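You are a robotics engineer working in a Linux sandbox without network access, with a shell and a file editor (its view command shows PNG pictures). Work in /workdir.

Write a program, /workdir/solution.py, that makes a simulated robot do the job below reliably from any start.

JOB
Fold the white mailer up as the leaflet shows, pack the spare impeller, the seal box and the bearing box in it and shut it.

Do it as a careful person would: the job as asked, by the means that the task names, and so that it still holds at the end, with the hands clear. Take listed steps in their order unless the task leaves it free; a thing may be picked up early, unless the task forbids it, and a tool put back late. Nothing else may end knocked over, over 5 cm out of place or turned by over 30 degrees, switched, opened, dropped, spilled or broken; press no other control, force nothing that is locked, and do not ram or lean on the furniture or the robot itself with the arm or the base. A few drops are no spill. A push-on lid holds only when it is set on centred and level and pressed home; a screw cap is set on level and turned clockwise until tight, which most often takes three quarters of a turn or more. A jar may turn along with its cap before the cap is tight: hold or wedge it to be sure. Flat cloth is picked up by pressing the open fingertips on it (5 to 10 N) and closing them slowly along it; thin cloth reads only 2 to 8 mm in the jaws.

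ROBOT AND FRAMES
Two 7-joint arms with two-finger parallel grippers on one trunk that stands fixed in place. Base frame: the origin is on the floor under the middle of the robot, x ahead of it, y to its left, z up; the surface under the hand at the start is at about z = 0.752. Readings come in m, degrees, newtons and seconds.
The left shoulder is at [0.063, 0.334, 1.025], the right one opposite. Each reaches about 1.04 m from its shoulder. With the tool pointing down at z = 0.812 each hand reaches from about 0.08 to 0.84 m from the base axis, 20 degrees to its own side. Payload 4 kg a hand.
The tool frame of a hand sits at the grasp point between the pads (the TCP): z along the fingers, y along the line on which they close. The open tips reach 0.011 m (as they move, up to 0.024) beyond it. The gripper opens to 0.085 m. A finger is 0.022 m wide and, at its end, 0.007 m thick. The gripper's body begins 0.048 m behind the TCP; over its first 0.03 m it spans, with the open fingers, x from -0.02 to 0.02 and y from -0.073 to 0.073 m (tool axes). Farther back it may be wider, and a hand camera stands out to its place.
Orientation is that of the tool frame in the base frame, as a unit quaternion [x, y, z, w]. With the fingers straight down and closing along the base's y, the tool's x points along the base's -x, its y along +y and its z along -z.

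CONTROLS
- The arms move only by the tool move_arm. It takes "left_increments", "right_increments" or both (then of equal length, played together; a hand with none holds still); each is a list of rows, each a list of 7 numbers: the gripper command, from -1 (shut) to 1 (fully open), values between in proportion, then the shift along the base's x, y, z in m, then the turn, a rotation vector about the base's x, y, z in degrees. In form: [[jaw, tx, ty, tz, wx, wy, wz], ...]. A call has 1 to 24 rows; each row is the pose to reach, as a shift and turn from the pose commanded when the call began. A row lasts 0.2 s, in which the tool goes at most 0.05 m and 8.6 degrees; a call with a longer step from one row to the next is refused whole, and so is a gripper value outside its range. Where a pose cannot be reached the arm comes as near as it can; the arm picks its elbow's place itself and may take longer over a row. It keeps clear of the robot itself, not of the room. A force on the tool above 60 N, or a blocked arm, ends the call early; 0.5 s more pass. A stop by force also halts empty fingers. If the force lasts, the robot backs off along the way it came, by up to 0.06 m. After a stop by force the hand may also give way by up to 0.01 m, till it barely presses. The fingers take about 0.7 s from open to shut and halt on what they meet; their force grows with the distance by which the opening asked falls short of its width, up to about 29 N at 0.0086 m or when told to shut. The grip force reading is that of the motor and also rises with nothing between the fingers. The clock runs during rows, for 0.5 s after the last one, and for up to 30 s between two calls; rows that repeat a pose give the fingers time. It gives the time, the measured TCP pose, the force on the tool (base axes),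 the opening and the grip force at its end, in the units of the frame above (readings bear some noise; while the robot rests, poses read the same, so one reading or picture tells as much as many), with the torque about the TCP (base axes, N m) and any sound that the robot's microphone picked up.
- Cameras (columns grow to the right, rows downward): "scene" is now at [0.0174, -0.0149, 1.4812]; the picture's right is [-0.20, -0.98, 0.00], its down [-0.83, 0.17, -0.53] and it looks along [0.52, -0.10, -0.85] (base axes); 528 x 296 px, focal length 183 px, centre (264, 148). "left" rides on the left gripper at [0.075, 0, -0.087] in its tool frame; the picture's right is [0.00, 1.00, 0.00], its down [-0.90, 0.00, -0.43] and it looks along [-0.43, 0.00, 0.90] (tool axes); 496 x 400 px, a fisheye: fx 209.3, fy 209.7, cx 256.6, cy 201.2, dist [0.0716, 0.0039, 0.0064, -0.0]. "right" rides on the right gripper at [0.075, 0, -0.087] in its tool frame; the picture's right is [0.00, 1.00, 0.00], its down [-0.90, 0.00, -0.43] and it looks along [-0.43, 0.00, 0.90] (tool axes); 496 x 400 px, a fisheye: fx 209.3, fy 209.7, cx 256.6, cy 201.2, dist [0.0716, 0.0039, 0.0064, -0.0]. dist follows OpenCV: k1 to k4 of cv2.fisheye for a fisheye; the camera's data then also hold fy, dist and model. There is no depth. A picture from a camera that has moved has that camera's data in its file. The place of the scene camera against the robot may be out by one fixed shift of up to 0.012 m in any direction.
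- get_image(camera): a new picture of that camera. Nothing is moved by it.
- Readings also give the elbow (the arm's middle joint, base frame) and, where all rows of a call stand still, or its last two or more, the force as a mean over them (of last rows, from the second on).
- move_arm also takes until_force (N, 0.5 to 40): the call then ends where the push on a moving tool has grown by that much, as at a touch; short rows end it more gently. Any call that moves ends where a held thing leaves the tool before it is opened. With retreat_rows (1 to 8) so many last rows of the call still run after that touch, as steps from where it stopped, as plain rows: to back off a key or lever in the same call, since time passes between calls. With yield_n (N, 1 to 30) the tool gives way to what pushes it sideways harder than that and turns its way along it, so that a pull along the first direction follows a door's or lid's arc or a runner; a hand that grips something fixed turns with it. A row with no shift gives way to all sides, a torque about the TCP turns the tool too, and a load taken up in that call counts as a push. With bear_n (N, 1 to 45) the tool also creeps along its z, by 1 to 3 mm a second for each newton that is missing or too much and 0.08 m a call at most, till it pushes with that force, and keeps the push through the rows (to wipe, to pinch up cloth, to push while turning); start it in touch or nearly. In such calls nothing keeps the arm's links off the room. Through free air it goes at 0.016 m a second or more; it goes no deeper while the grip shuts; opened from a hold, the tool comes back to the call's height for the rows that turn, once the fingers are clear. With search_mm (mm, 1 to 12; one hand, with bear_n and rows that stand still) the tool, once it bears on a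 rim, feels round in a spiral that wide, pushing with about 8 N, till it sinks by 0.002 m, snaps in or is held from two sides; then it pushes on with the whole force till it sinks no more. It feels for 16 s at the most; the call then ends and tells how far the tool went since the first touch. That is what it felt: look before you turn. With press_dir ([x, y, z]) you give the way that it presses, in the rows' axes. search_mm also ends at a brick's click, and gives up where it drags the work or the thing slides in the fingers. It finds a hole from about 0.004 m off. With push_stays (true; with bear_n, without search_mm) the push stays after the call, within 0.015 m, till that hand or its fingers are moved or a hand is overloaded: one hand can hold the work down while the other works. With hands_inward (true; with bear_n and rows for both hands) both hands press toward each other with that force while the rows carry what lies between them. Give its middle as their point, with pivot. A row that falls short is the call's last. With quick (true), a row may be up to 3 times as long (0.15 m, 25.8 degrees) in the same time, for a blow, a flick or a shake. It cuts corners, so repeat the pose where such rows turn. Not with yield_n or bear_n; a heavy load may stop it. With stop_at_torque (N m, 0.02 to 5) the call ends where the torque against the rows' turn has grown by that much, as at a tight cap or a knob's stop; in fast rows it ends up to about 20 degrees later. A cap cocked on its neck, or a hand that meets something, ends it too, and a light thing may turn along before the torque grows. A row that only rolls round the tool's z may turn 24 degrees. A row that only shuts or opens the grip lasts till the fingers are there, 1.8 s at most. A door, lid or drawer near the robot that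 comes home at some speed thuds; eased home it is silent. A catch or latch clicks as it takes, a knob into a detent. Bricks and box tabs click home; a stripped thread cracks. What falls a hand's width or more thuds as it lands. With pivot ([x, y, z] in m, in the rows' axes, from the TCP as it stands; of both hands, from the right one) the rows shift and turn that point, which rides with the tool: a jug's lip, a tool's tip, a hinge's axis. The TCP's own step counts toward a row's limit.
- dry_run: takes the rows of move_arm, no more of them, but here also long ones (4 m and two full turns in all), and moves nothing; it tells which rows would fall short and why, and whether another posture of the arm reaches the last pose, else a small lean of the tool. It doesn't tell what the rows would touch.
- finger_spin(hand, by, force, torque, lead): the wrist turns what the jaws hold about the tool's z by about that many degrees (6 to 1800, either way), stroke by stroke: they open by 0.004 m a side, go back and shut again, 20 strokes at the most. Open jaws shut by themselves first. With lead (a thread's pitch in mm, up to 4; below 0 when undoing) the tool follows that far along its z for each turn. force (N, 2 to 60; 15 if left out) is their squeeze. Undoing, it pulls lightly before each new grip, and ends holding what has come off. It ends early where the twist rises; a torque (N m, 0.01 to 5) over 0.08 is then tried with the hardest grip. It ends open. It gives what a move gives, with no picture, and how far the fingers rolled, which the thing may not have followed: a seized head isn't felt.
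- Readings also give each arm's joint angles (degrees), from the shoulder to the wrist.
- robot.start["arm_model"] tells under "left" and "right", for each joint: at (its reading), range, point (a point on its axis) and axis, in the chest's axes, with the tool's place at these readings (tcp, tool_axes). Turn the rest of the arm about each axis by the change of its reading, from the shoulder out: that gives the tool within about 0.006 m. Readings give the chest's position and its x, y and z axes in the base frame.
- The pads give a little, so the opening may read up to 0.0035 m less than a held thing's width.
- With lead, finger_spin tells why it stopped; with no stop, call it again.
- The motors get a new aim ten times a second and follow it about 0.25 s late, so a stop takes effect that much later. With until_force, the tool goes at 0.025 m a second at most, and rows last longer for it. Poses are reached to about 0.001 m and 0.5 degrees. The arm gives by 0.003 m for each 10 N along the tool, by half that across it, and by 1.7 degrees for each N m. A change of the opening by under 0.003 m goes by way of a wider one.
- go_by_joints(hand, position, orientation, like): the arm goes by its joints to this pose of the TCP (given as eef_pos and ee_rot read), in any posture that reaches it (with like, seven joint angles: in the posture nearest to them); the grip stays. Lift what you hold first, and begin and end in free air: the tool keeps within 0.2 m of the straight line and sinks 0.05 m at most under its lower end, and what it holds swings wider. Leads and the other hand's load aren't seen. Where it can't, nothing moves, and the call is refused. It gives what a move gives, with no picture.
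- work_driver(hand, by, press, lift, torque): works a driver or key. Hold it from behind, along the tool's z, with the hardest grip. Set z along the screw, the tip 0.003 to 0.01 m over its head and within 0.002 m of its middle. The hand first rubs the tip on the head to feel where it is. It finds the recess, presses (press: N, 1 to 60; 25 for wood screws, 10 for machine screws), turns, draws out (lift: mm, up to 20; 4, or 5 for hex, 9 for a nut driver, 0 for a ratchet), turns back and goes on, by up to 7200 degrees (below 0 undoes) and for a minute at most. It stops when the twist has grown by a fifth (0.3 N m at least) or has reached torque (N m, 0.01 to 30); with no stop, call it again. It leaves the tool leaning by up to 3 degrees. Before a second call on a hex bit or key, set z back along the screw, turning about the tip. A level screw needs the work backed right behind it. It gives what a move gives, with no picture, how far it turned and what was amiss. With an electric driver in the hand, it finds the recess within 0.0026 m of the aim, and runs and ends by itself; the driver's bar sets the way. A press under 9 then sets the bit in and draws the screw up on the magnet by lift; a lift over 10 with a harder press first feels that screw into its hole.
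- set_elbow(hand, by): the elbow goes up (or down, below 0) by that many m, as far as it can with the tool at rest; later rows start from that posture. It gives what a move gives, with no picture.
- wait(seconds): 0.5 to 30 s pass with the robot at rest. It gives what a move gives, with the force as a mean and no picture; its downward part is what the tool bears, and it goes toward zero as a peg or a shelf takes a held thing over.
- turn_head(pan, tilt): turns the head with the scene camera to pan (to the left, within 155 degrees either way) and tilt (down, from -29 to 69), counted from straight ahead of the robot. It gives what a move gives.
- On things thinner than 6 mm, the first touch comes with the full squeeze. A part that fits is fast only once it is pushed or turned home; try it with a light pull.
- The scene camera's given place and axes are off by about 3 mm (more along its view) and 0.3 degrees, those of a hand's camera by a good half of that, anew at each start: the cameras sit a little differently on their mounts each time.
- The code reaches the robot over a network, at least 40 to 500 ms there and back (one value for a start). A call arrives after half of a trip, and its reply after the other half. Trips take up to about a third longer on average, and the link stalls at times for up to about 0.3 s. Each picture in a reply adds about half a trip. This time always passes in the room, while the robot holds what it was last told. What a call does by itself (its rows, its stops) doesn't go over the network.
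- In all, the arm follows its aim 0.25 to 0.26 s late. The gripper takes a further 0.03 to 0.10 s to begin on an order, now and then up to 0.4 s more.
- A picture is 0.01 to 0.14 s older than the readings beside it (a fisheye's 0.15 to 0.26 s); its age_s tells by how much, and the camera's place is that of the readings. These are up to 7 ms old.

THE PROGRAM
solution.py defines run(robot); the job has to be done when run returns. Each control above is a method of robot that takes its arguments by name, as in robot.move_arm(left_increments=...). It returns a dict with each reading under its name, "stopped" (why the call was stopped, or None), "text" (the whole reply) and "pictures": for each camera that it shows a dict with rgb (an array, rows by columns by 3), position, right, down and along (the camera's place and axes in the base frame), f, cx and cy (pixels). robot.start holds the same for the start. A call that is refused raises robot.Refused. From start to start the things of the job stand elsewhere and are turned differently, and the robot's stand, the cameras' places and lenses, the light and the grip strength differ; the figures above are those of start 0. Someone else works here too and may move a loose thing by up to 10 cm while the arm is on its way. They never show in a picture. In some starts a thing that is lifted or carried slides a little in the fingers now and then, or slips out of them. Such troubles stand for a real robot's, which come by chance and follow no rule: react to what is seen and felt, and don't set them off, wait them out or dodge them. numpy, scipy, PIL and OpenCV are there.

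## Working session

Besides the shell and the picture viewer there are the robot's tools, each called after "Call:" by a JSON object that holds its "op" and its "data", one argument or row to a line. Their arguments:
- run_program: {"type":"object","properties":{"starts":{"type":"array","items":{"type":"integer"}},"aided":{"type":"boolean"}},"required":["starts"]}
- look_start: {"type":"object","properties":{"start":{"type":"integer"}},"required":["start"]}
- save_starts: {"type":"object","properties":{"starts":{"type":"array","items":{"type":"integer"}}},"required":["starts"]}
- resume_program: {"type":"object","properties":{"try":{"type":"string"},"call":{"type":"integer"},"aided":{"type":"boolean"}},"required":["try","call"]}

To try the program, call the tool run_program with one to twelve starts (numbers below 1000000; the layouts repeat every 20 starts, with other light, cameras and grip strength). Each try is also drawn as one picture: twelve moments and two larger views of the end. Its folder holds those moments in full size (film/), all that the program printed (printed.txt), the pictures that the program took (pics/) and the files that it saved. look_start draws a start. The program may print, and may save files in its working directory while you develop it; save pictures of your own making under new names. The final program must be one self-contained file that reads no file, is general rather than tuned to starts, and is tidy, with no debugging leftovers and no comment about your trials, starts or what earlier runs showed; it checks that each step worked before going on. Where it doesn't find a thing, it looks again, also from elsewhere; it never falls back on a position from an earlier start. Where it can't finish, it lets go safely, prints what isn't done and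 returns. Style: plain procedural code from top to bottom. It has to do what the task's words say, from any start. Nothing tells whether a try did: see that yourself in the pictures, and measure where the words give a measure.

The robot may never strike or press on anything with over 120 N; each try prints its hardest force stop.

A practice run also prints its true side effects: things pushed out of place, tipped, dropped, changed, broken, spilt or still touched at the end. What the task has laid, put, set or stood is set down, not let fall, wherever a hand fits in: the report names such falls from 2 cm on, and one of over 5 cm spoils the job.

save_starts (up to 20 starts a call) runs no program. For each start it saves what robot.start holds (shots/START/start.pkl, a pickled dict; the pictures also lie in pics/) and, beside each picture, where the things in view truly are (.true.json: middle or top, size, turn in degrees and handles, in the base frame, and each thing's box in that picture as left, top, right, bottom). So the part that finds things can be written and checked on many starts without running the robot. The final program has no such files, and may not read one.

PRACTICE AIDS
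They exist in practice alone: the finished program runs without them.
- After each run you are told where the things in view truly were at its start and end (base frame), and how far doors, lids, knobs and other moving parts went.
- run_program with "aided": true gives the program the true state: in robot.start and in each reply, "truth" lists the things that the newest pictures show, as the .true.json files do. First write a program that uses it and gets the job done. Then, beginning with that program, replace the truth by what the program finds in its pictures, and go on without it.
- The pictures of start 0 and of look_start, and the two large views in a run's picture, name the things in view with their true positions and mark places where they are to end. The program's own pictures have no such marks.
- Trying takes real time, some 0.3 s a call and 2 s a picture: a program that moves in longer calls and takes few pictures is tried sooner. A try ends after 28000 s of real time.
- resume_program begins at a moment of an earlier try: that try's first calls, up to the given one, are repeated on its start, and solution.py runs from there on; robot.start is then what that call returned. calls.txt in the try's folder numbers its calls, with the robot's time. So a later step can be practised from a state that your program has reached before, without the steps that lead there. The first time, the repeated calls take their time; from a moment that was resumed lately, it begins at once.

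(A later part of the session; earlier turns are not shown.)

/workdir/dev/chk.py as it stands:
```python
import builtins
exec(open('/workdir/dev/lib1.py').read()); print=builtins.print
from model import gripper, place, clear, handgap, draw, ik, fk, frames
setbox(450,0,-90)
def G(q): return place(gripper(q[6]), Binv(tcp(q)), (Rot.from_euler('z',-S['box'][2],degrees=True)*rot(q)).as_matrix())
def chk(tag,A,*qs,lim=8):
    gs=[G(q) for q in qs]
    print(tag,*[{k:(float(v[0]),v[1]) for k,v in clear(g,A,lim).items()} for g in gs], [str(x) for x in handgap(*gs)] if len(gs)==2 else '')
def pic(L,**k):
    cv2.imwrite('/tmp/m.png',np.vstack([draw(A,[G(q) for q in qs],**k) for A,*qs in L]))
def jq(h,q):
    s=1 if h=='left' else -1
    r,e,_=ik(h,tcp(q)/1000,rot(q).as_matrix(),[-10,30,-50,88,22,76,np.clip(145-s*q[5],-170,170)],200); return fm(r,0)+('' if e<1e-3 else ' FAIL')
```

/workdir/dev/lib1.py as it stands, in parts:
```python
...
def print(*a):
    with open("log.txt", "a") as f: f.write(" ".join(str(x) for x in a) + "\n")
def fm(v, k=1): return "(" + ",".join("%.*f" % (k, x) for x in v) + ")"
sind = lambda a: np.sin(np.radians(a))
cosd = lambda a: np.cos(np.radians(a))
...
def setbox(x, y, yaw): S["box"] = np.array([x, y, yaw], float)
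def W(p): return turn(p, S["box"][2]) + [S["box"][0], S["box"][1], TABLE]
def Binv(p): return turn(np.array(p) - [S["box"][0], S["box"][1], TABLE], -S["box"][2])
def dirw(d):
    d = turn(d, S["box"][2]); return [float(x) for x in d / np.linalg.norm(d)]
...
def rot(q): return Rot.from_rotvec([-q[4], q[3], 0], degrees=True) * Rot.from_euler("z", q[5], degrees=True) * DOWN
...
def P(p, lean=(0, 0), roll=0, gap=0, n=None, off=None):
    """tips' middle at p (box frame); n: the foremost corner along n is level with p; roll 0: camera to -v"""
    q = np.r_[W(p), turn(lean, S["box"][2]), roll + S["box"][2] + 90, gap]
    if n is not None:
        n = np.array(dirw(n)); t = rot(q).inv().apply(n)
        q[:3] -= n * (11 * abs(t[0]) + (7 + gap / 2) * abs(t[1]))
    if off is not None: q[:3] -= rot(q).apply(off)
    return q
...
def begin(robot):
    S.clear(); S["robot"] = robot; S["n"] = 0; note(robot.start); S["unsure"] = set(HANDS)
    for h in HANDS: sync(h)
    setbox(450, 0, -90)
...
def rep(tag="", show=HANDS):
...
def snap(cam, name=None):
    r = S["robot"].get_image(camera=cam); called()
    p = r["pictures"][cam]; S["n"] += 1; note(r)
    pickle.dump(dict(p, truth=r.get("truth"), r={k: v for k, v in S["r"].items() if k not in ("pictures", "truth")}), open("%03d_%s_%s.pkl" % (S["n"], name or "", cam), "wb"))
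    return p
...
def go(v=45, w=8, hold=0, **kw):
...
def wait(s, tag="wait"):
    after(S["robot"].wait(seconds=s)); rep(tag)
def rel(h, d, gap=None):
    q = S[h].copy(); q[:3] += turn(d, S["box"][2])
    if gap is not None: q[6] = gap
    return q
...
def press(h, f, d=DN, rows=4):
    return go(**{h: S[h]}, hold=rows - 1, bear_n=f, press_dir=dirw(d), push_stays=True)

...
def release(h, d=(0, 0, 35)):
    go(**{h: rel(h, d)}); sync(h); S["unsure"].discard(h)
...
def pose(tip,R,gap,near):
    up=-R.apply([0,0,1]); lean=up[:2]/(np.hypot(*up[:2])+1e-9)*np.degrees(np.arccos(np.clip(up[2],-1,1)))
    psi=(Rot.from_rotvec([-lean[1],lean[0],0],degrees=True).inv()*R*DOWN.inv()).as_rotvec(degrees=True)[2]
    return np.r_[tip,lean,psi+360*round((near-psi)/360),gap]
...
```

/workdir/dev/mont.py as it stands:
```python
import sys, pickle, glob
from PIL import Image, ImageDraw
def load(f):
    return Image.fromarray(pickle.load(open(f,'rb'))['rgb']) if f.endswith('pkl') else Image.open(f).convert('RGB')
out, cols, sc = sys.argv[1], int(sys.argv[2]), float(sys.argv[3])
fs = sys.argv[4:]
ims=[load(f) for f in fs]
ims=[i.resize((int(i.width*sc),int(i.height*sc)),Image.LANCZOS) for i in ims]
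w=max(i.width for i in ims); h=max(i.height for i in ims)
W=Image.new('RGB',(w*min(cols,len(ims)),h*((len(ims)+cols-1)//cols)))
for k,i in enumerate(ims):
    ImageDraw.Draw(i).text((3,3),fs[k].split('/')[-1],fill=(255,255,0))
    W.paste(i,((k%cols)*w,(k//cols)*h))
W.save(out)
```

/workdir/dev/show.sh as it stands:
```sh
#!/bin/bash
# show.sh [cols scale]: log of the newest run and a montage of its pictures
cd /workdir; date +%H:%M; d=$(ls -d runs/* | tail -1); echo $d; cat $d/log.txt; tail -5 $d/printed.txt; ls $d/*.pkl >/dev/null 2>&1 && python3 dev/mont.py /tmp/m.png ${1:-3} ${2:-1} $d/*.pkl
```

View /tmp/m.png

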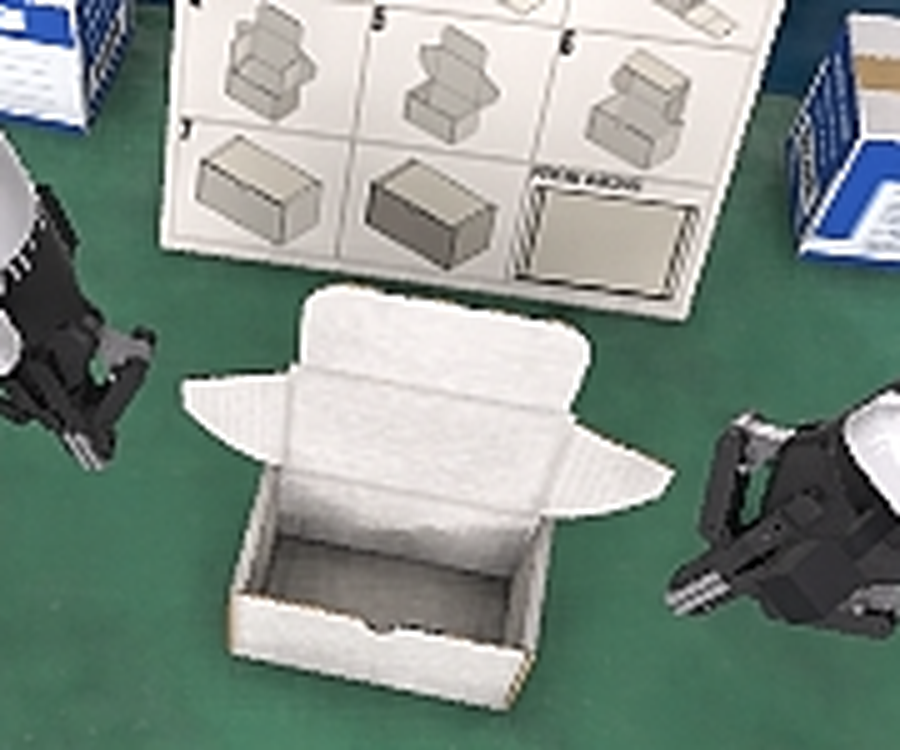

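```bash
cd /workdir/dev; cat >> lib1.py <<'EOF'
def tuckpinch(s,gap,z=212): return P([20*s,51.4,z],(-25*s,0),90*s,gap)
def wingpose(s,ph,r=45,z=122):
    n=np.array([-s*sind(ph),-cosd(ph),0])
    return P(np.array([s*(81.5+r*cosd(ph)),51.4-r*sind(ph),z])-1.35*n,(54*s,-8*np.clip((ph-90)/50,0,1)),-10*s,n=n)
def wing(s,top=160):
    hp,hh=("right","left")[::s]; LE=(54*s,0)
    go(**{hh:[P([-60*s,0,290],(-25*s,0),45*s,30),tuckpinch(s,55,275),tuckpinch(s,55)],hp:[P([240*s,40,160],(40*s,0),-10*s),P([200*s,100,130],LE,-10*s)]})
    go(**{hh:tuckpinch(s,0)},hold=3); rep("pinch")
    go(**{hp:[P([130*s,95,122],LE,-10*s)]+[wingpose(s,a) for a in range(-20,91,11)]}); rep("90")
    go(**{hp:[wingpose(s,a) for a in np.linspace(100,top,7)]},hold=12); rep("top")
    go(**{hp:[wingpose(s,a) for a in range(145,74,-14)]+[P([190*s,0,130],LE,-10*s)]}); rep("out")
    go(**{hh:tuckpinch(s,40)},hold=2)
    go(**{hh:[tuckpinch(s,40,285),P([-150*s,0,280],(-25*s,0),45*s,0)],hp:P([230*s,0,230],(30*s,0),-10*s)}); rep("off")
def rim(z,s=-1): return P([99*s,0,z],(22*s,0),-270*s,60)
def tuckpose(g,t,r=45,u=-25):
    e=g-t; m=np.array([0,sind(e),cosd(e)])
    return P(np.array([u,51.4-99.7*cosd(g)-r*cosd(e),76+99.7*sind(g)+r*sind(e)])+1.35*m,(22,8*np.clip(e/60,0,1)),0,n=-m)
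def lidpose(g,r=80,u=-15,dz=0):
    m=np.array([0,sind(g),cosd(g)])
    return P(np.array([u,51.4-r*cosd(g),76+r*sind(g)])+(1.35+dz)*m,(10,0),0,n=-m)
EOF
cat > t.py <<'EOF'
from chk import *
B=dict(fw=90,bw=90,rbe=90,rfe=90,lbe=90,lfe=90,row=90,rwt=85,riw=95,low=90,lwt=85,liw=95)
H=tuckpinch(1,2.7); print(jq('left',H))
L=[]
for ph in(-20,20,60,90,120,160):
    q=wingpose(1,ph); A=dict(B,rlw=max(ph,0)); chk(ph,A,q,H,lim=12); print('   ',jq('right',q))
L.append((A,q,H))
H=rim(76); print(jq('left',H))
for g,t in((90,0),(60,7),(30,8),(3,10),(5,50),(14,87),(32,103),(46,117),(34,116)):
    q=tuckpose(g,t); A=dict(B,rlw=90,llw=90,lid=90-g,tf=t); chk((g,t),A,q,H,lim=12); print('   ',fm(Binv(q[:3]),0),jq('right',q))
    if g in(14,34): L.append((A,q,H))
chk('lid',dict(A,lid=90,tf=90),lidpose(0),H)
pic(L,size=280,sc=0.7,centre=(0,0,130))
EOF
python3 t.py
```

```text
(-5,39,-53,84,13,54,47)
-20 {'rlw': (8.2, 'ikn-')} {'tf': (-0.0, 'pad-')} ['115.6', 'fin+', 'pad-']
    (-43,66,-66,99,4,39,168)
20 {'rlw': (0.2, 'pad+')} {'tf': (-0.0, 'pad-')} ['123.3', 'fin+', 'pad+']
    (-47,65,-66,106,3,36,169)
60 {'rlw': (-0.0, 'pad+')} {'tf': (-0.0, 'pad-')} ['113.1', 'fin+', 'pad+']
    (-47,63,-67,112,3,31,168)
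90 {'rlw': (-0.1, 'pad+')} {'tf': (-0.0, 'pad-')} ['90.8', 'out+', 'pad+']
    (-44,63,-67,115,3,26,165)
120 {'rlw': (0.3, 'pad+')} {'tf': (-0.0, 'pad-')} ['72.6', 'out+', 'pad+']
    (-43,62,-68,119,6,16,163)
160 {'lid': (10.5, 'ikn+'), 'rlw': (0.5, 'pad+')} {'tf': (-0.0, 'pad-')} ['48.1', 'out+', 'pad+']
    (-39,62,-67,119,9,10,160)
(-17,42,-50,111,20,31,-128)
(90, 0) {'tf': (0.0, 'pad-')} {'lbe': (4.8, 'pad+'), 'lfe': (4.8, 'pad-'), 'low': (0.8, 'pad+'), 'lwt': (0.8, 'pad+'), 'liw': (3.0, 'pad-'), 'llw': (6.0, 'pad+')} ['70.7', 'pad+', 'box']
    (-25,64,221) (1,45,-52,69,13,71,137)
(60, 7) {'tf': (0.1, 'pad-')} {'lid': (10.0, 'pad+'), 'tf': (4.8, 'box'), 'lbe': (4.8, 'pad+'), 'lfe': (4.8, 'pad-'), 'low': (0.8, 'pad+'), 'lwt': (0.8, 'pad+'), 'liw': (3.0, 'pad-'), 'llw': (6.0, 'pad+')} ['54.2', 'pad+', 'box']
    (-25,-17,205) (-3,37,-54,88,10,58,133)
(30, 8) {'tf': (0.2, 'pad-')} {'lid': (5.8, 'pad+'), 'lbe': (4.8, 'pad+'), 'lfe': (4.8, 'pad-'), 'low': (0.8, 'pad+'), 'lwt': (0.8, 'pad+'), 'liw': (3.0, 'pad-'), 'llw': (6.0, 'pad-')} ['63.4', 'fin+', 'box']
    (-25,-74,150) (-1,33,-53,106,13,39,127)
(3, 10) {'tf': (0.3, 'pad-')} {'lid': (5.0, 'pad-'), 'lbe': (4.8, 'pad+'), 'lfe': (4.8, 'pad-'), 'low': (0.8, 'pad+'), 'lwt': (0.8, 'pad+'), 'liw': (3.0, 'pad-'), 'llw': (6.0, 'pad-')} ['71.2', 'out+', 'box']
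    (-25,-93,81) (6,36,-45,116,21,23,120)
(5, 50) {'tf': (0.1, 'pad-')} {'lid': (5.5, 'pad+'), 'lbe': (4.8, 'pad+'), 'lfe': (4.8, 'pad-'), 'low': (0.8, 'pad+'), 'lwt': (0.8, 'pad+'), 'liw': (3.0, 'pad-'), 'llw': (6.0, 'pad-')} ['64.6', 'out+', 'ikn-']
    (-25,-88,61) (8,38,-42,116,23,20,119)
(14, 87) {'fw': (6.8, 'pad+'), 'lid': (4.4, 'ikn-'), 'tf': (0.3, 'pad-')} {'lid': (5.0, 'pad+'), 'lbe': (4.8, 'pad+'), 'lfe': (4.8, 'pad-'), 'low': (0.8, 'pad+'), 'lwt': (0.8, 'pad+'), 'liw': (3.0, 'pad-'), 'llw': (6.0, 'pad-')} ['58.6', 'out+', 'box']
    (-25,-71,61) (6,40,-43,114,24,22,120)
(32, 103) {'fw': (10.2, 'pad-'), 'lid': (5.7, 'ikn-'), 'tf': (0.5, 'pad-')} {'lid': (6.0, 'pad+'), 'lbe': (4.8, 'pad+'), 'lfe': (4.8, 'pad-'), 'low': (0.8, 'pad+'), 'lwt': (0.8, 'pad+'), 'liw': (3.0, 'pad-'), 'llw': (6.0, 'pad-')} ['44.6', 'out+', 'box']
    (-25,-60,90) (3,38,-46,111,21,28,123)
(46, 117) {'lid': (5.7, 'ikn-'), 'tf': (0.5, 'pad-')} {'lid': (7.8, 'pad+'), 'lbe': (4.8, 'pad+'), 'lfe': (4.8, 'pad-'), 'low': (0.8, 'pad+'), 'lwt': (0.8, 'pad+'), 'liw': (3.0, 'pad-'), 'llw': (6.0, 'pad-')} ['41.3', 'out+', 'box']
    (-25,-44,109) (1,37,-48,107,19,33,125)
(34, 116) {'fw': (8.8, 'pad-'), 'lid': (-2.1, 'ikn-'), 'tf': (-2.9, 'ikn-')} {'lid': (6.3, 'pad+'), 'tf': (9.8, 'pad-'), 'lbe': (4.8, 'pad+'), 'lfe': (4.8, 'pad-'), 'low': (0.8, 'pad+'), 'lwt': (0.8, 'pad+'), 'liw': (3.0, 'pad-'), 'llw': (6.0, 'pad-')} ['39.1', 'out+', 'box']
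    (-25,-50,89) (3,39,-46,109,21,29,124)
lid {'lid': (0.1, 'pad-'), 'tf': (7.4, 'pad-')} {'lid': (6.4, 'pad-'), 'lbe': (4.8, 'pad+'), 'lfe': (4.8, 'pad-'), 'low': (0.8, 'pad+'), 'lwt': (0.8, 'pad+'), 'liw': (3.0, 'pad-'), 'llw': (7.2, 'pad-')} ['27.1', 'okn+', 'box']
```

View /tmp/m.png

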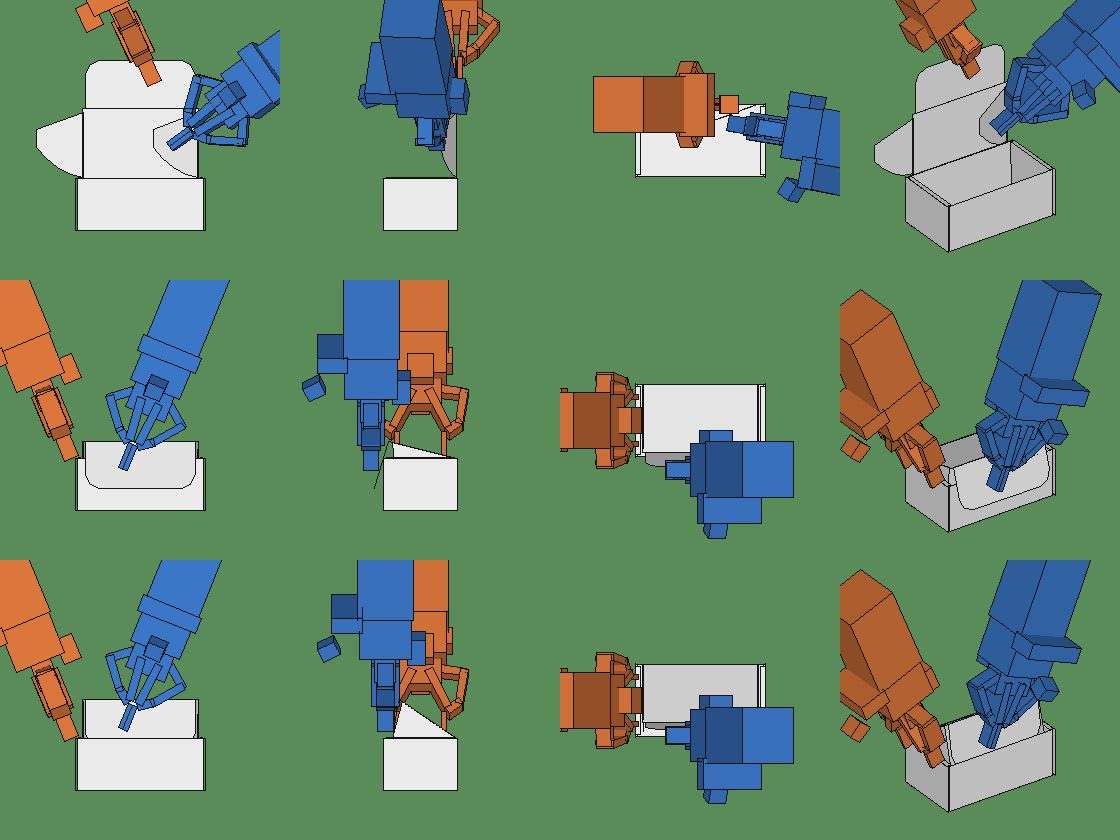

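```bash
cd /workdir; sed -i 's/(22,8\*np.clip(e\/60,0,1)),0,n=-m)/(22,np.interp(e,[-80,0,60],[-7,0,8])),0,n=-m)/' dev/lib1.py; cat >> dev/lib1.py <<'EOF'
def shut():
    go(left=[P([-170,0,200],(-22,0),150,60),P([-170,0,200],(-22,0),270,60),rim(130),rim(100),rim(88),rim(83)],right=[P([60,110,290],(22,8)),P([-25,100,270],(22,8)),P([-25,90,225],(22,8))],w=8.4)
    press("left",25); rep("press")
    for L in (((88,0),(75,5),(65,7)),((55,7),(45,7),(30,8)),((15,8),(3,10)),((3,30),(5,50),(8,70)),((14,87),),((22,97),),((32,103),),((40,108),),((44,110),),((46,117),),((40,117),),((34,116),)):
        go(right=[tuckpose(*a) for a in L],v=15); rep(str(L[-1]))
        if L[-1][0] in(30,14,46,34): snap("scene")
    go(right=[rel("right",[0,-20,5]),P([-15,-60,170],(10,0)),lidpose(40,dz=25)]); rep("off")
    for g in (30,20,10,3,0):
        go(right=lidpose(g),v=10); rep("g%d"%g)
    press("right",15); rep("press"); wait(5)
    release("right"); rep("rel"); release("left",(-15,0,35)); go(right=P([200,0,200]),left=P([-200,0,200],(0,0),200,0)); wait(10); snap("scene"); snap("right")
EOF
cat > dev/e13.py <<'EOF'
def main(robot):
    begin(robot); setbox(453,-1,-91)
    wing(-1); wing(1); snap("scene"); shut()
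EOF
cat dev/lib1.py dev/e13.py > solution.py
```

```text
(no output)
```

Call:
{"op": "resume_program", "data": {
  "try": "032_start14",
  "call": 176,
  "aided": true
}}

```text
start 14: the program ran to its end; ended at 425 s after 48 calls; force stops 0; side effects: none; picture: runs/033_start14/film.png
truly, at the start (base frame, m): white mailer middle [0.436, -0.028, 0.753], turned -81.0 degrees; spare impeller middle [0.352, 0.368, 0.76], turned 37.0 degrees; white mailer inside top [0.44, -0.027, 0.755], turned -81.0 degrees; seal box middle [0.596, -0.29, 0.76], turned -121.0 degrees; bearing box middle [0.35, -0.283, 0.76], turned 121.0 degrees; white mailer right inner wall middle [0.469, -0.237, 0.753], turned to 0.0 degrees (shut 90.0, open 0.0); white mailer right wall top middle [0.463, -0.197, 0.753], turned to 0.0 degrees (shut 90.0, open 0.0); white mailer right outer wall middle [0.457, -0.157, 0.753], turned to -0.0 degrees (shut 90.0, open 0.0); white mailer right back ear middle [0.54, -0.125, 0.753], turned to 0.0 degrees (shut 90.0, open 0.0); white mailer left wall top middle [0.409, 0.142, 0.753], turned to 0.0 degrees (shut 90.0, open 0.0); white mailer left inner wall middle [0.403, 0.181, 0.753], turned to 0.0 degrees (shut 90.0, open 0.0); white mailer left outer wall middle [0.416, 0.102, 0.753], turned to -0.0 degrees (shut 90.0, open 0.0); white mailer right front ear middle [0.367, -0.153, 0.753], turned to -0.0 degrees (shut 90.0, open 0.0); white mailer left back ear middle [0.505, 0.097, 0.753], turned to 0.0 degrees (shut 90.0, open 0.0); white mailer right lid wing middle [0.626, -0.109, 0.753], turned to 0.0 degrees (shut 90.0, open 0.0); white mailer left front ear middle [0.332, 0.07, 0.753], turned to -0.0 degrees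 (shut 90.0, open 0.0)
truly, at the end (base frame, m): white mailer middle [0.457, 0.0, 0.753], turned -91.0 degrees; spare impeller middle [0.352, 0.368, 0.76], turned 37.0 degrees; white mailer inside top [0.461, 0.0, 0.755], turned -91.0 degrees; seal box middle [0.596, -0.29, 0.76], turned -121.0 degrees; bearing box middle [0.35, -0.283, 0.76], turned 121.0 degrees; white mailer left wall top middle [0.459, 0.09, 0.829], turned to 83.0 degrees (shut 90.0, open 0.0); white mailer right wall top middle [0.455, -0.09, 0.829], turned to 83.6 degrees (shut 90.0, open 0.0); white mailer left lid wing middle [0.453, 0.083, 0.833], turned to 88.9 degrees (shut 90.0, open 0.0); white mailer right lid wing middle [0.45, -0.082, 0.833], turned to 88.7 degrees (shut 90.0, open 0.0); white mailer left outer wall middle [0.459, 0.094, 0.791], turned to 89.7 degrees (shut 90.0, open 0.0); white mailer right outer wall middle [0.455, -0.093, 0.791], turned to 89.7 degrees (shut 90.0, open 0.0); white mailer right inner wall middle [0.455, -0.086, 0.793], turned to 95.8 degrees (shut 90.0, open 0.0); white mailer right back ear middle [0.483, -0.09, 0.789], turned to 89.5 degrees (shut 90.0, open 0.0); white mailer tuck flap middle [0.392, 0.001, 0.895], turned to 16.8 degrees (shut 90.0, open 0.0); white mailer lid middle [0.466, 0.0, 0.857], turned to 54.8 degrees (shut 90.0, open 0.0); white mailer front wall middle [0.406, 0.001, 0.791], turned to 91.0 degrees (shut 90.0, open 0.0)
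truly, parts that move: white mailer right inner wall turns from 90 (shut) to 0 (open) degrees: 0 at the start, 0 to 95.8 on the way, 95.8 at the end; white mailer right wall top turns from 90 (shut) to 0 (open) degrees: 0 at the start, 0 to 84 on the way, 83.6 at the end; white mailer right outer wall turns from 90 (shut) to 0 (open) degrees: -0 at the start, -0 to 89.7 on the way, 89.7 at the end; white mailer right back ear turns from 90 (shut) to 0 (open) degrees: 0 at the start, 0 to 89.5 on the way, 89.5 at the end; white mailer left wall top turns from 90 (shut) to 0 (open) degrees: 0 at the start, 0 to 83.2 on the way, 83 at the end; white mailer left inner wall turns from 90 (shut) to 0 (open) degrees: 0 at the start, 0 to 99.1 on the way, 96.5 at the end; white mailer left outer wall turns from 90 (shut) to 0 (open) degrees: -0 at the start, -0 to 90.3 on the way, 89.7 at the end; white mailer right front ear turns from 90 (shut) to 0 (open) degrees: -0 at the start, -0 to -0 on the way, -0 at the end
```

```bash
cd /workdir; bash dev/show.sh 3 1 | sed -E 's/ (l|r)(fe|be|iw|ow|wt)=[-0-9]+//g'
```

```text
18:15
runs/033_start14
pinch   L(-200,100,129)F(0,0,-0) R(-20,51,211)F(-1,0,1)g3.2 | (-2,-0,2) y-91 t0 bw=91 fw=90 llw=1 #2
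90      L(-89,7,121)F(-1,1,-1) R(-20,51,211)F(0,-0,1)g3.2 | (0,-11,5) y-90 t3 bw=91 fw=90 llw=88 lid=-2 tf=4 #3
top     L(-44,24,121)F(0,-0,-0) R(-20,51,212)F(1,1,0)g3.2 | (-1,2,2) y-91 t0 bw=91 fw=90 llw=159 tf=-1 #4
out     L(-191,-1,129)F(0,-1,0) R(-20,50,211)F(0,0,1)g3.2 | (-1,1,2) y-91 t0 bw=91 fw=90 llw=89 tf=-1 #5
off     L(-230,0,229)F(-0,-1,-0) R(150,-1,281)F(-0,1,0) | (-1,1,1) y-91 t0 llw=89 tf=-1 #7
pinch   L(19,52,211)F(-1,0,-0)g2.6 R(200,100,130)F(-0,-0,-1) | (-2,2,2) y-91 t0 bw=91 fw=90 llw=89 tf=-1 #9
90      L(19,52,211)F(-0,-1,0)g3.3 R(88,6,122)F(1,1,-1) | (-2,-4,3) y-91 t1 bw=91 fw=90 llw=89 lid=-2 rlw=86 tf=2 #10
top     L(19,52,211)F(-1,0,1)g2.8 R(44,23,122)F(1,-0,-2) | (-2,-2,3) y-91 t1 bw=91 fw=90 llw=89 rlw=158 tf=1 #11
out     L(19,52,211)F(0,-0,0)g2.8 R(191,-1,130)F(0,-0,1) | (-1,3,2) y-91 t0 bw=91 fw=90 llw=89 rlw=88 tf=-1 #12
off     L(-150,0,279)F(-0,-1,-1) R(229,-1,230)F(-0,0,0) | (-1,3,1) y-91 t0 llw=89 rlw=88 tf=-1 #14
press   L(-99,1,75)F(-2,-3,25)g62.3 R(-25,89,225)F(0,-1,1) | (-1,3,1) y-91 t0 bw=91 fw=90 llw=89 rlw=88 tf=-1 #18
(65, 7) L(-99,1,75)F(-1,-4,25)g63.0 R(-25,-5,211)F(-0,1,1) | (-1,3,1) y-91 t0 bw=91 fw=90 llw=89 lid=25 rlw=88 tf=4 #19
(30, 8) L(-99,1,75)F(-1,-4,25)g62.5 R(-25,-75,150)F(1,1,0) | (-1,3,1) y-91 t0 bw=91 fw=90 llw=89 lid=60 rlw=89 tf=4 #20
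(3, 10) L(-99,1,75)F(-2,-2,26)g62.5 R(-25,-95,81)F(0,1,1) | (-1,3,1) y-91 t0 bw=91 fw=90 llw=89 lid=87 rlw=89 tf=4 #22
(8, 70) L(-99,1,75)F(-1,-4,24)g62.5 R(-26,-83,58)F(0,-5,6) | (-1,3,1) y-91 t0 bw=91 fw=91 llw=89 lid=87 rlw=89 tf=44 #23
(14, 87) L(-99,1,75)F(-1,-4,25)g62.5 R(-26,-78,60)F(-1,-10,2) | (-1,3,1) y-91 t0 bw=91 fw=91 llw=89 lid=86 rlw=89 tf=50 #24
(22, 97) L(-99,1,75)F(-2,-3,24)g62.5 R(-25,-69,74)F(1,-3,3) | (-1,3,1) y-91 t0 bw=90 fw=91 llw=89 lid=88 rlw=89 tf=32 #26
(32, 103) L(-99,1,75)F(-1,-3,25)g62.5 R(-25,-61,91)F(1,-2,1) | (-1,3,1) y-91 t0 bw=90 fw=91 llw=89 lid=82 rlw=89 tf=24 #27
(40, 108) L(-99,1,75)F(-1,-3,25)g62.5 R(-25,-54,104)F(0,-0,1) | (-1,4,1) y-91 t0 bw=90 fw=91 llw=89 lid=75 rlw=89 tf=23 #28
(44, 110) L(-99,1,75)F(-2,-3,24)g62.5 R(-25,-51,109)F(0,-0,1) | (-1,4,1) y-91 t0 bw=90 fw=91 llw=89 lid=72 rlw=89 tf=23 #29
(46, 117) L(-99,1,75)F(-0,-2,25)g62.5 R(-25,-44,110)F(1,1,1) | (-1,4,1) y-91 t0 bw=90 fw=91 llw=89 lid=72 rlw=89 tf=23 #30
(40, 117) L(-99,1,75)F(-1,-2,24)g62.5 R(-25,-48,99)F(-0,0,0) | (-1,4,1) y-91 t0 bw=90 fw=91 llw=89 lid=78 rlw=89 tf=23 #32
(34, 116) L(-99,1,75)F(-2,-4,24)g62.5 R(-25,-51,89)F(-1,0,0) | (-1,4,1) y-91 t0 bw=91 fw=91 llw=89 lid=83 rlw=89 tf=23 #33
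off     L(-99,1,75)F(-1,-4,25)g62.5 R(-15,11,153)F(0,-0,0) | (-1,4,1) y-91 t0 bw=91 fw=91 llw=89 lid=51 rlw=89 tf=23 #35
g30     L(-99,1,75)F(-2,-3,24)g62.5 R(-15,-14,123)F(1,-0,1) | (-1,4,1) y-91 t0 bw=91 fw=91 llw=89 lid=60 rlw=89 tf=23 #36
g20     L(-99,1,75)F(-2,-2,24)g62.5 R(-15,-23,110)F(-0,0,1) | (-1,4,1) y-91 t0 bw=91 fw=91 llw=89 lid=70 rlw=89 tf=23 #37
g10     L(-99,1,75)F(-2,-3,25)g62.5 R(-15,-27,95)F(1,1,1) | (-1,4,1) y-91 t0 bw=91 fw=91 llw=89 lid=79 rlw=89 tf=23 #38
g3      L(-99,1,75)F(0,-3,25)g62.5 R(-14,-29,83)F(-0,-0,0) | (-1,4,1) y-91 t0 bw=91 fw=91 llw=89 lid=86 rlw=89 tf=23 #39
g0      L(-99,1,75)F(-1,-3,24)g62.5 R(-14,-29,80)F(0,-1,4) | (-1,4,1) y-91 t0 bw=91 fw=91 llw=89 lid=88 rlw=89 tf=22 #40
press   L(-99,1,75)F(-1,-4,24)g62.5 R(-15,-29,79)F(4,-2,15) | (-1,4,1) y-91 t0 bw=91 fw=91 llw=89 lid=88 rlw=89 tf=17 #41
wait    L(-99,1,75)F(-1,-2,25)g62.5 R(-15,-29,79)F(4,-2,15) | (-1,4,1) y-91 t0 bw=91 fw=91 llw=89 lid=88 rlw=89 tf=16 #42
rel     L(-99,1,75)F(-1,-2,25)g62.5 R(-15,-30,107)F(-1,1,1) | (-1,4,1) y-91 t0 bw=91 fw=91 llw=89 lid=72 rlw=89 tf=17 #43
   STOP stopped in row 1 (left hand): the held thing left the tool; the commanded pose is now the measured one
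   resync left 16 (5,30,-12,111,-26,37,-83)
wait    L(-201,-0,200)F(-0,-0,-0) R(200,0,199)F(0,1,0) | (-1,4,1) y-91 t0 llw=89 lid=55 rlw=89 tf=17 #46
```

View /tmp/m.png

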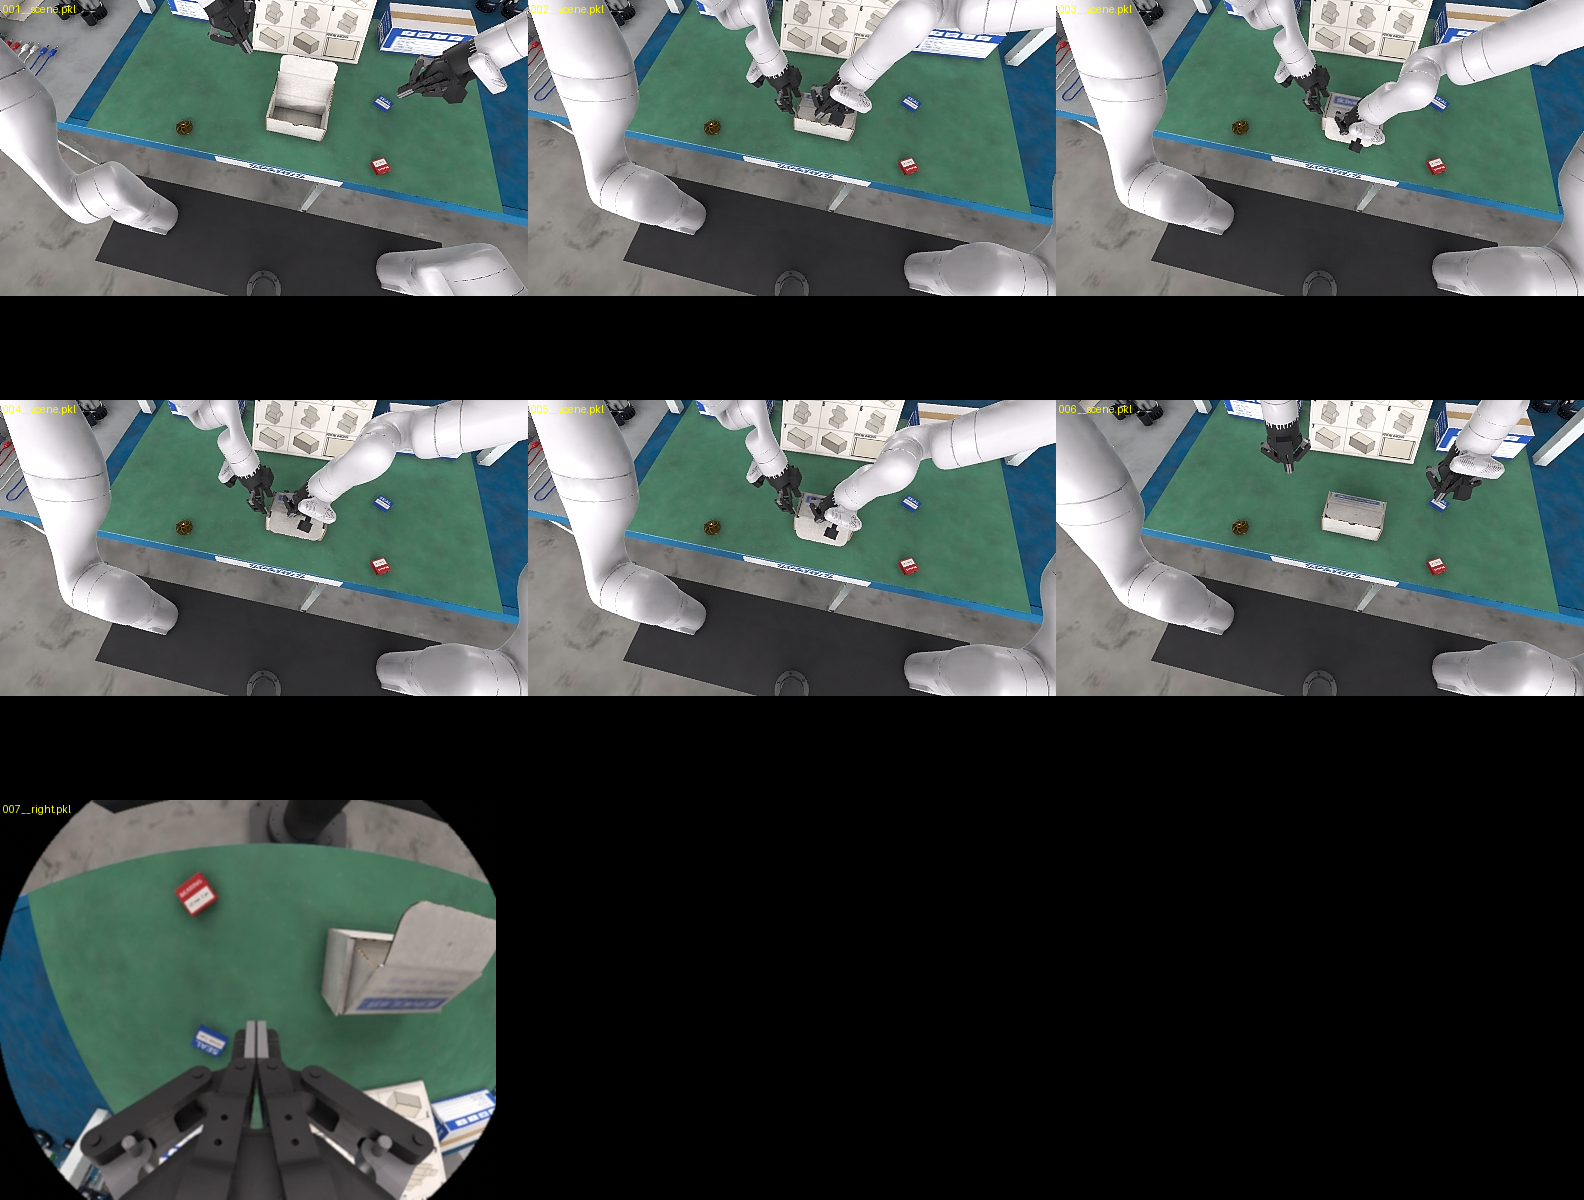

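```bash
cd /workdir; python3 - <<'EOF'
s=open('dev/lib1.py').read()
s=s.replace("def tuckpose(g,t,r=45,u=-25):","def tuckpose(g,t,r=60,d=0,u=-25):").replace("76+99.7*sind(g)+r*sind(e)])+1.35*m,","76+99.7*sind(g)+r*sind(e)])+(1.35-d)*m,")
i=s.index("    for L in (((88,0)"); j=s.index("        go(right=[tuckpose")
s=s[:i]+"    for L in (((88,0,55),(75,5,55),(65,4,55),(55,4,55),(45,4,55),(30,4,55),(15,4,58),(3,10)),((3,30,60,3),(4,50,62,5)),((8,70,62,6),),((12,82,60,6),),((20,94,58,5),),((30,102,56,4),),((40,108,55,4),),((47,115,55,4),),((42,116,55,4),),((35,115,55,4),)):\n"+s[j:]
s=s.replace("if L[-1][0] in(30,14,46,34): snap(\"scene\")","if L[-1][0] in(12,47,35): snap(\"left\")").replace("P([-25,90,225],(22,8))]","P([-25,90,232],(22,8))]")
open('dev/lib1.py','w').write(s)
EOF
cat > dev/e13.py <<'EOF'
def main(robot):
    begin(robot); setbox(456,0,-91)
    shut()
EOF
cat dev/lib1.py dev/e13.py > solution.py
```

```text
(no output)
```

Call:
{"op": "resume_program", "data": {
  "try": "033_start14",
  "call": 190,
  "aided": true
}}

```text
start 14: the program ran to its end; ended at 425 s after 30 calls; force stops 0; side effects: none; picture: runs/034_start14/film.png
truly, at the start (base frame, m): white mailer middle [0.436, -0.028, 0.753], turned -81.0 degrees; spare impeller middle [0.352, 0.368, 0.76], turned 37.0 degrees; white mailer inside top [0.44, -0.027, 0.755], turned -81.0 degrees; seal box middle [0.596, -0.29, 0.76], turned -121.0 degrees; bearing box middle [0.35, -0.283, 0.76], turned 121.0 degrees; white mailer right inner wall middle [0.469, -0.237, 0.753], turned to 0.0 degrees (shut 90.0, open 0.0); white mailer right wall top middle [0.463, -0.197, 0.753], turned to 0.0 degrees (shut 90.0, open 0.0); white mailer right outer wall middle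 [0.457, -0.157, 0.753], turned to -0.0 degrees (shut 90.0, open 0.0); white mailer right back ear middle [0.54, -0.125, 0.753], turned to 0.0 degrees (shut 90.0, open 0.0); white mailer left wall top middle [0.409, 0.142, 0.753], turned to 0.0 degrees (shut 90.0, open 0.0); white mailer left inner wall middle [0.403, 0.181, 0.753], turned to 0.0 degrees (shut 90.0, open 0.0); white mailer left outer wall middle [0.416, 0.102, 0.753], turned to -0.0 degrees (shut 90.0, open 0.0); white mailer right front ear middle [0.367, -0.153, 0.753], turned to -0.0 degrees (shut 90.0, open 0.0); white mailer left back ear middle [0.505, 0.097, 0.753], turned to 0.0 degrees (shut 90.0, open 0.0); white mailer right lid wing middle [0.626, -0.109, 0.753], turned to 0.0 degrees (shut 90.0, open 0.0); white mailer left front ear middle [0.332, 0.07, 0.753], turned to -0.0 degrees (shut 90.0, open 0.0)
truly, at the end (base frame, m): white mailer middle [0.466, 0.001, 0.753], turned -88.0 degrees; spare impeller middle [0.352, 0.368, 0.76], turned 37.0 degrees; white mailer inside top [0.47, 0.001, 0.755], turned -88.0 degrees; seal box middle [0.596, -0.29, 0.76], turned -121.0 degrees; bearing box middle [0.35, -0.283, 0.76], turned 121.0 degrees; white mailer right wall top middle [0.469, -0.09, 0.829], turned to 83.6 degrees (shut 90.0, open 0.0); white mailer left wall top middle [0.462, 0.091, 0.829], turned to 82.9 degrees (shut 90.0, open 0.0); white mailer right lid wing middle [0.467, -0.082, 0.834], turned to 88.7 degrees (shut 90.0, open 0.0); white mailer left lid wing middle [0.461, 0.083, 0.834], turned to 88.9 degrees (shut 90.0, open 0.0); white mailer right outer wall middle [0.469, -0.093, 0.791], turned to 89.7 degrees (shut 90.0, open 0.0); white mailer left outer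 wall middle [0.462, 0.094, 0.791], turned to 89.7 degrees (shut 90.0, open 0.0); white mailer tuck flap middle [0.405, -0.002, 0.892], turned to 23.8 degrees (shut 90.0, open 0.0); white mailer lid middle [0.479, 0.001, 0.857], turned to 56.8 degrees (shut 90.0, open 0.0); white mailer front wall middle [0.415, -0.001, 0.791], turned to 91.0 degrees (shut 90.0, open 0.0); white mailer back wall middle [0.518, 0.002, 0.791], turned to 88.1 degrees (shut 90.0, open 0.0)
truly, parts that move: white mailer right inner wall turns from 90 (shut) to 0 (open) degrees: 0 at the start, 0 to 95.8 on the way, 95.8 at the end; white mailer right wall top turns from 90 (shut) to 0 (open) degrees: 0 at the start, 0 to 83.7 on the way, 83.6 at the end; white mailer right outer wall turns from 90 (shut) to 0 (open) degrees: -0 at the start, -0 to 89.7 on the way, 89.7 at the end; white mailer right back ear turns from 90 (shut) to 0 (open) degrees: 0 at the start, 0 to 0 on the way, 0 at the end; white mailer left wall top turns from 90 (shut) to 0 (open) degrees: 0 at the start, 0 to 82.9 on the way, 82.9 at the end; white mailer left inner wall turns from 90 (shut) to 0 (open) degrees: 0 at the start, 0 to 96.6 on the way, 96.5 at the end; white mailer left outer wall turns from 90 (shut) to 0 (open) degrees: -0 at the start, -0 to 90.3 on the way, 89.7 at the end; white mailer right front ear turns from 90 (shut) to 0 (open) degrees: -0 at the start, -0 to -0 on the way, -0 at the end
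```

```bash
cd /workdir; bash dev/show.sh 3 0.7 | sed -E 's/ (l|r)(fe|be|iw|ow|wt)=[-0-9]+//g; s/L\([^)]*\)F\([^)]*\)g?[0-9.]*//'
```

```text
18:18
runs/034_start14
press    R(-24,90,232)F(-0,0,0) | (-1,-0,2) y-91 t0 bw=91 fw=90 llw=89 rlw=88 tf=-1 #3
(3, 10)  R(-24,-107,80)F(-0,1,1) | (-1,-1,1) y-91 t0 bw=91 fw=90 llw=89 lid=87 rlw=89 tf=4 #4
(4, 50, 62, 5)  R(-26,-95,47)F(1,-2,8) | (-1,-0,1) y-91 t0 bw=91 fw=91 llw=89 lid=86 rlw=89 tf=48 #5
(8, 70, 62, 6)  R(-26,-89,43)F(2,-14,13) | (-1,-0,1) y-91 t0 bw=91 fw=91 llw=89 lid=86 rlw=89 tf=58 #6
(12, 82, 60, 6)  R(-23,-79,42)F(4,-10,4) | (-1,9,1) y-88 t0 bw=91 fw=91 llw=89 lid=85 rlw=89 tf=60 #7
(20, 94, 58, 5)  R(-24,-70,55)F(1,-8,-0) | (-1,9,1) y-88 t0 bw=91 fw=91 llw=89 lid=85 rlw=89 tf=62 #9
(30, 102, 56, 4)  R(-24,-61,75)F(1,-3,2) | (-1,10,1) y-88 t0 bw=88 fw=91 llw=89 lid=88 rlw=89 tf=41 #10
(40, 108, 55, 4)  R(-24,-53,93)F(0,0,0) | (-1,10,1) y-88 t0 bw=88 fw=91 llw=89 lid=82 rlw=89 tf=33 #11
(47, 115, 55, 4)  R(-24,-44,103)F(1,-0,2) | (-1,10,1) y-88 t0 bw=88 fw=91 llw=89 lid=78 rlw=89 tf=31 #12
(42, 116, 55, 4)  R(-25,-46,94)F(-1,-1,2) | (-1,10,1) y-88 t0 bw=88 fw=91 llw=89 lid=83 rlw=89 tf=31 #14
(35, 115, 55, 4)  R(-24,-47,82)F(-0,-0,3) | (-1,10,1) y-88 t0 bw=88 fw=91 llw=89 lid=90 rlw=89 tf=29 #15
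off      R(-15,12,153)F(1,0,-1) | (-1,10,1) y-88 t0 bw=88 fw=91 llw=89 lid=53 rlw=89 tf=29 #17
g30      R(-14,-13,123)F(-0,1,-0) | (-1,10,1) y-88 t0 bw=88 fw=91 llw=89 lid=65 rlw=89 tf=29 #18
g20      R(-15,-22,109)F(0,2,0) | (-1,10,1) y-88 t0 bw=88 fw=91 llw=89 lid=74 rlw=89 tf=29 #19
g10      R(-14,-25,95)F(0,-0,1) | (-1,10,1) y-88 t0 bw=88 fw=91 llw=89 lid=83 rlw=89 tf=29 #20
g3       R(-14,-27,84)F(-0,0,1) | (-1,10,1) y-88 t0 bw=88 fw=91 llw=89 lid=89 rlw=89 tf=29 #21
g0       R(-14,-28,82)F(1,0,6) | (-1,10,1) y-88 t0 bw=88 fw=91 llw=89 lid=90 rlw=89 tf=24 #22
press    R(-14,-27,81)F(4,-2,14) | (-1,10,1) y-88 t0 bw=88 fw=91 llw=89 lid=90 rlw=89 tf=14 #23
wait     R(-14,-27,80)F(4,-1,15) | (-1,10,1) y-88 t0 bw=88 fw=91 llw=89 lid=91 rlw=89 tf=13 #24
rel      R(-14,-28,109)F(1,0,1) | (-1,10,1) y-88 t0 bw=88 fw=91 llw=89 lid=74 rlw=89 tf=24 #25
   STOP stopped in row 1 (left hand): the held thing left the tool; the commanded pose is now the measured one
   resync left 19 (5,31,-12,110,-26,37,-83)
wait     R(200,-0,199)F(-0,0,0) | (-1,10,1) y-88 t0 fw=91 llw=89 lid=57 rlw=89 tf=24 #28
```

```bash
cd /workdir; python3 - <<'EOF'
s=open('dev/lib1.py').read()
i=s.index("def shut():")
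s=s[:i]+'''def tuckgrip(g,t,gap,r=36):
    e=g-t; q=P([5+(r-36)*0.25,51.4,200],(14,0),-90,gap)
    R=Rot.from_rotvec(np.array(dirw([1,0,0]))*(90-e),degrees=True)
    return pose(W([5+(r-36)*0.25,51.4-99.7*cosd(g)-r*cosd(e),76+99.7*sind(g)+r*sind(e)]),R*rot(q),gap,q[5])
def polar(R,a,lv,e):
    m=np.array([0,sind(e),cosd(e)])
    return P([-25,51.4-R*cosd(a),76+R*sind(a)],(22,lv),0,n=-m)
def crease():
    go(left=[P([-170,0,200],(-22,0),150,60),P([-170,0,200],(-22,0),270,60),rim(130),rim(100),rim(88),rim(83)],right=[tuckgrip(90,0,50,120),tuckgrip(90,0,50,100),tuckgrip(90,0,50)],w=8.4)
    press("left",25); rep("press")
    go(right=tuckgrip(90,0,0),hold=3); rep("pinch")
    for a in ((97,25),(108,55),(120,85),(128,105),(132,115)):
        go(right=tuckgrip(*a,0),w=6); rep(str(a))
    snap("scene")
    for a in ((120,90),(105,68)):
        go(right=tuckgrip(*a,0),w=6); rep(str(a))
    go(right=tuckgrip(105,68,40),hold=2); rep("open")
    go(right=[tuckgrip(105,68,40,100)]); rep("out")
    go(right=[P([30,-20,290],(22,-20),-40,0),P([-25,50,260],(22,0))]); rep("over"); snap("scene")
def shut():
    for a in ((102,62),(95,72),(85,88),(75,102),(66,114),(56,118),(46,118),(40,118),(35,117)):
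        go(right=tuckpose(*a,44,1+(a[1]-62)/20),v=15); rep(str(a))
        if a[0] in(66,46,35): snap("left")
    go(right=[rel("right",[0,-20,5]),P([-15,-60,170],(10,0)),lidpose(40,dz=25)]); rep("off")
    for g in (30,20,10,3,0):
        go(right=lidpose(g),v=10); rep("g%d"%g)
    press("right",15); rep("press"); wait(5)
    release("right"); rep("rel"); release("left",(-15,0,35)); go(right=P([200,0,200]),left=P([-200,0,200],(0,0),200,0)); wait(10); snap("scene"); snap("right")
'''
open('dev/lib1.py','w').write(s)
EOF
cat > dev/e13.py <<'EOF'
def main(robot):
    begin(robot); setbox(456,0,-91)
    crease(); shut()
EOF
cat dev/lib1.py dev/e13.py > solution.py
```

```text
(no output)
```

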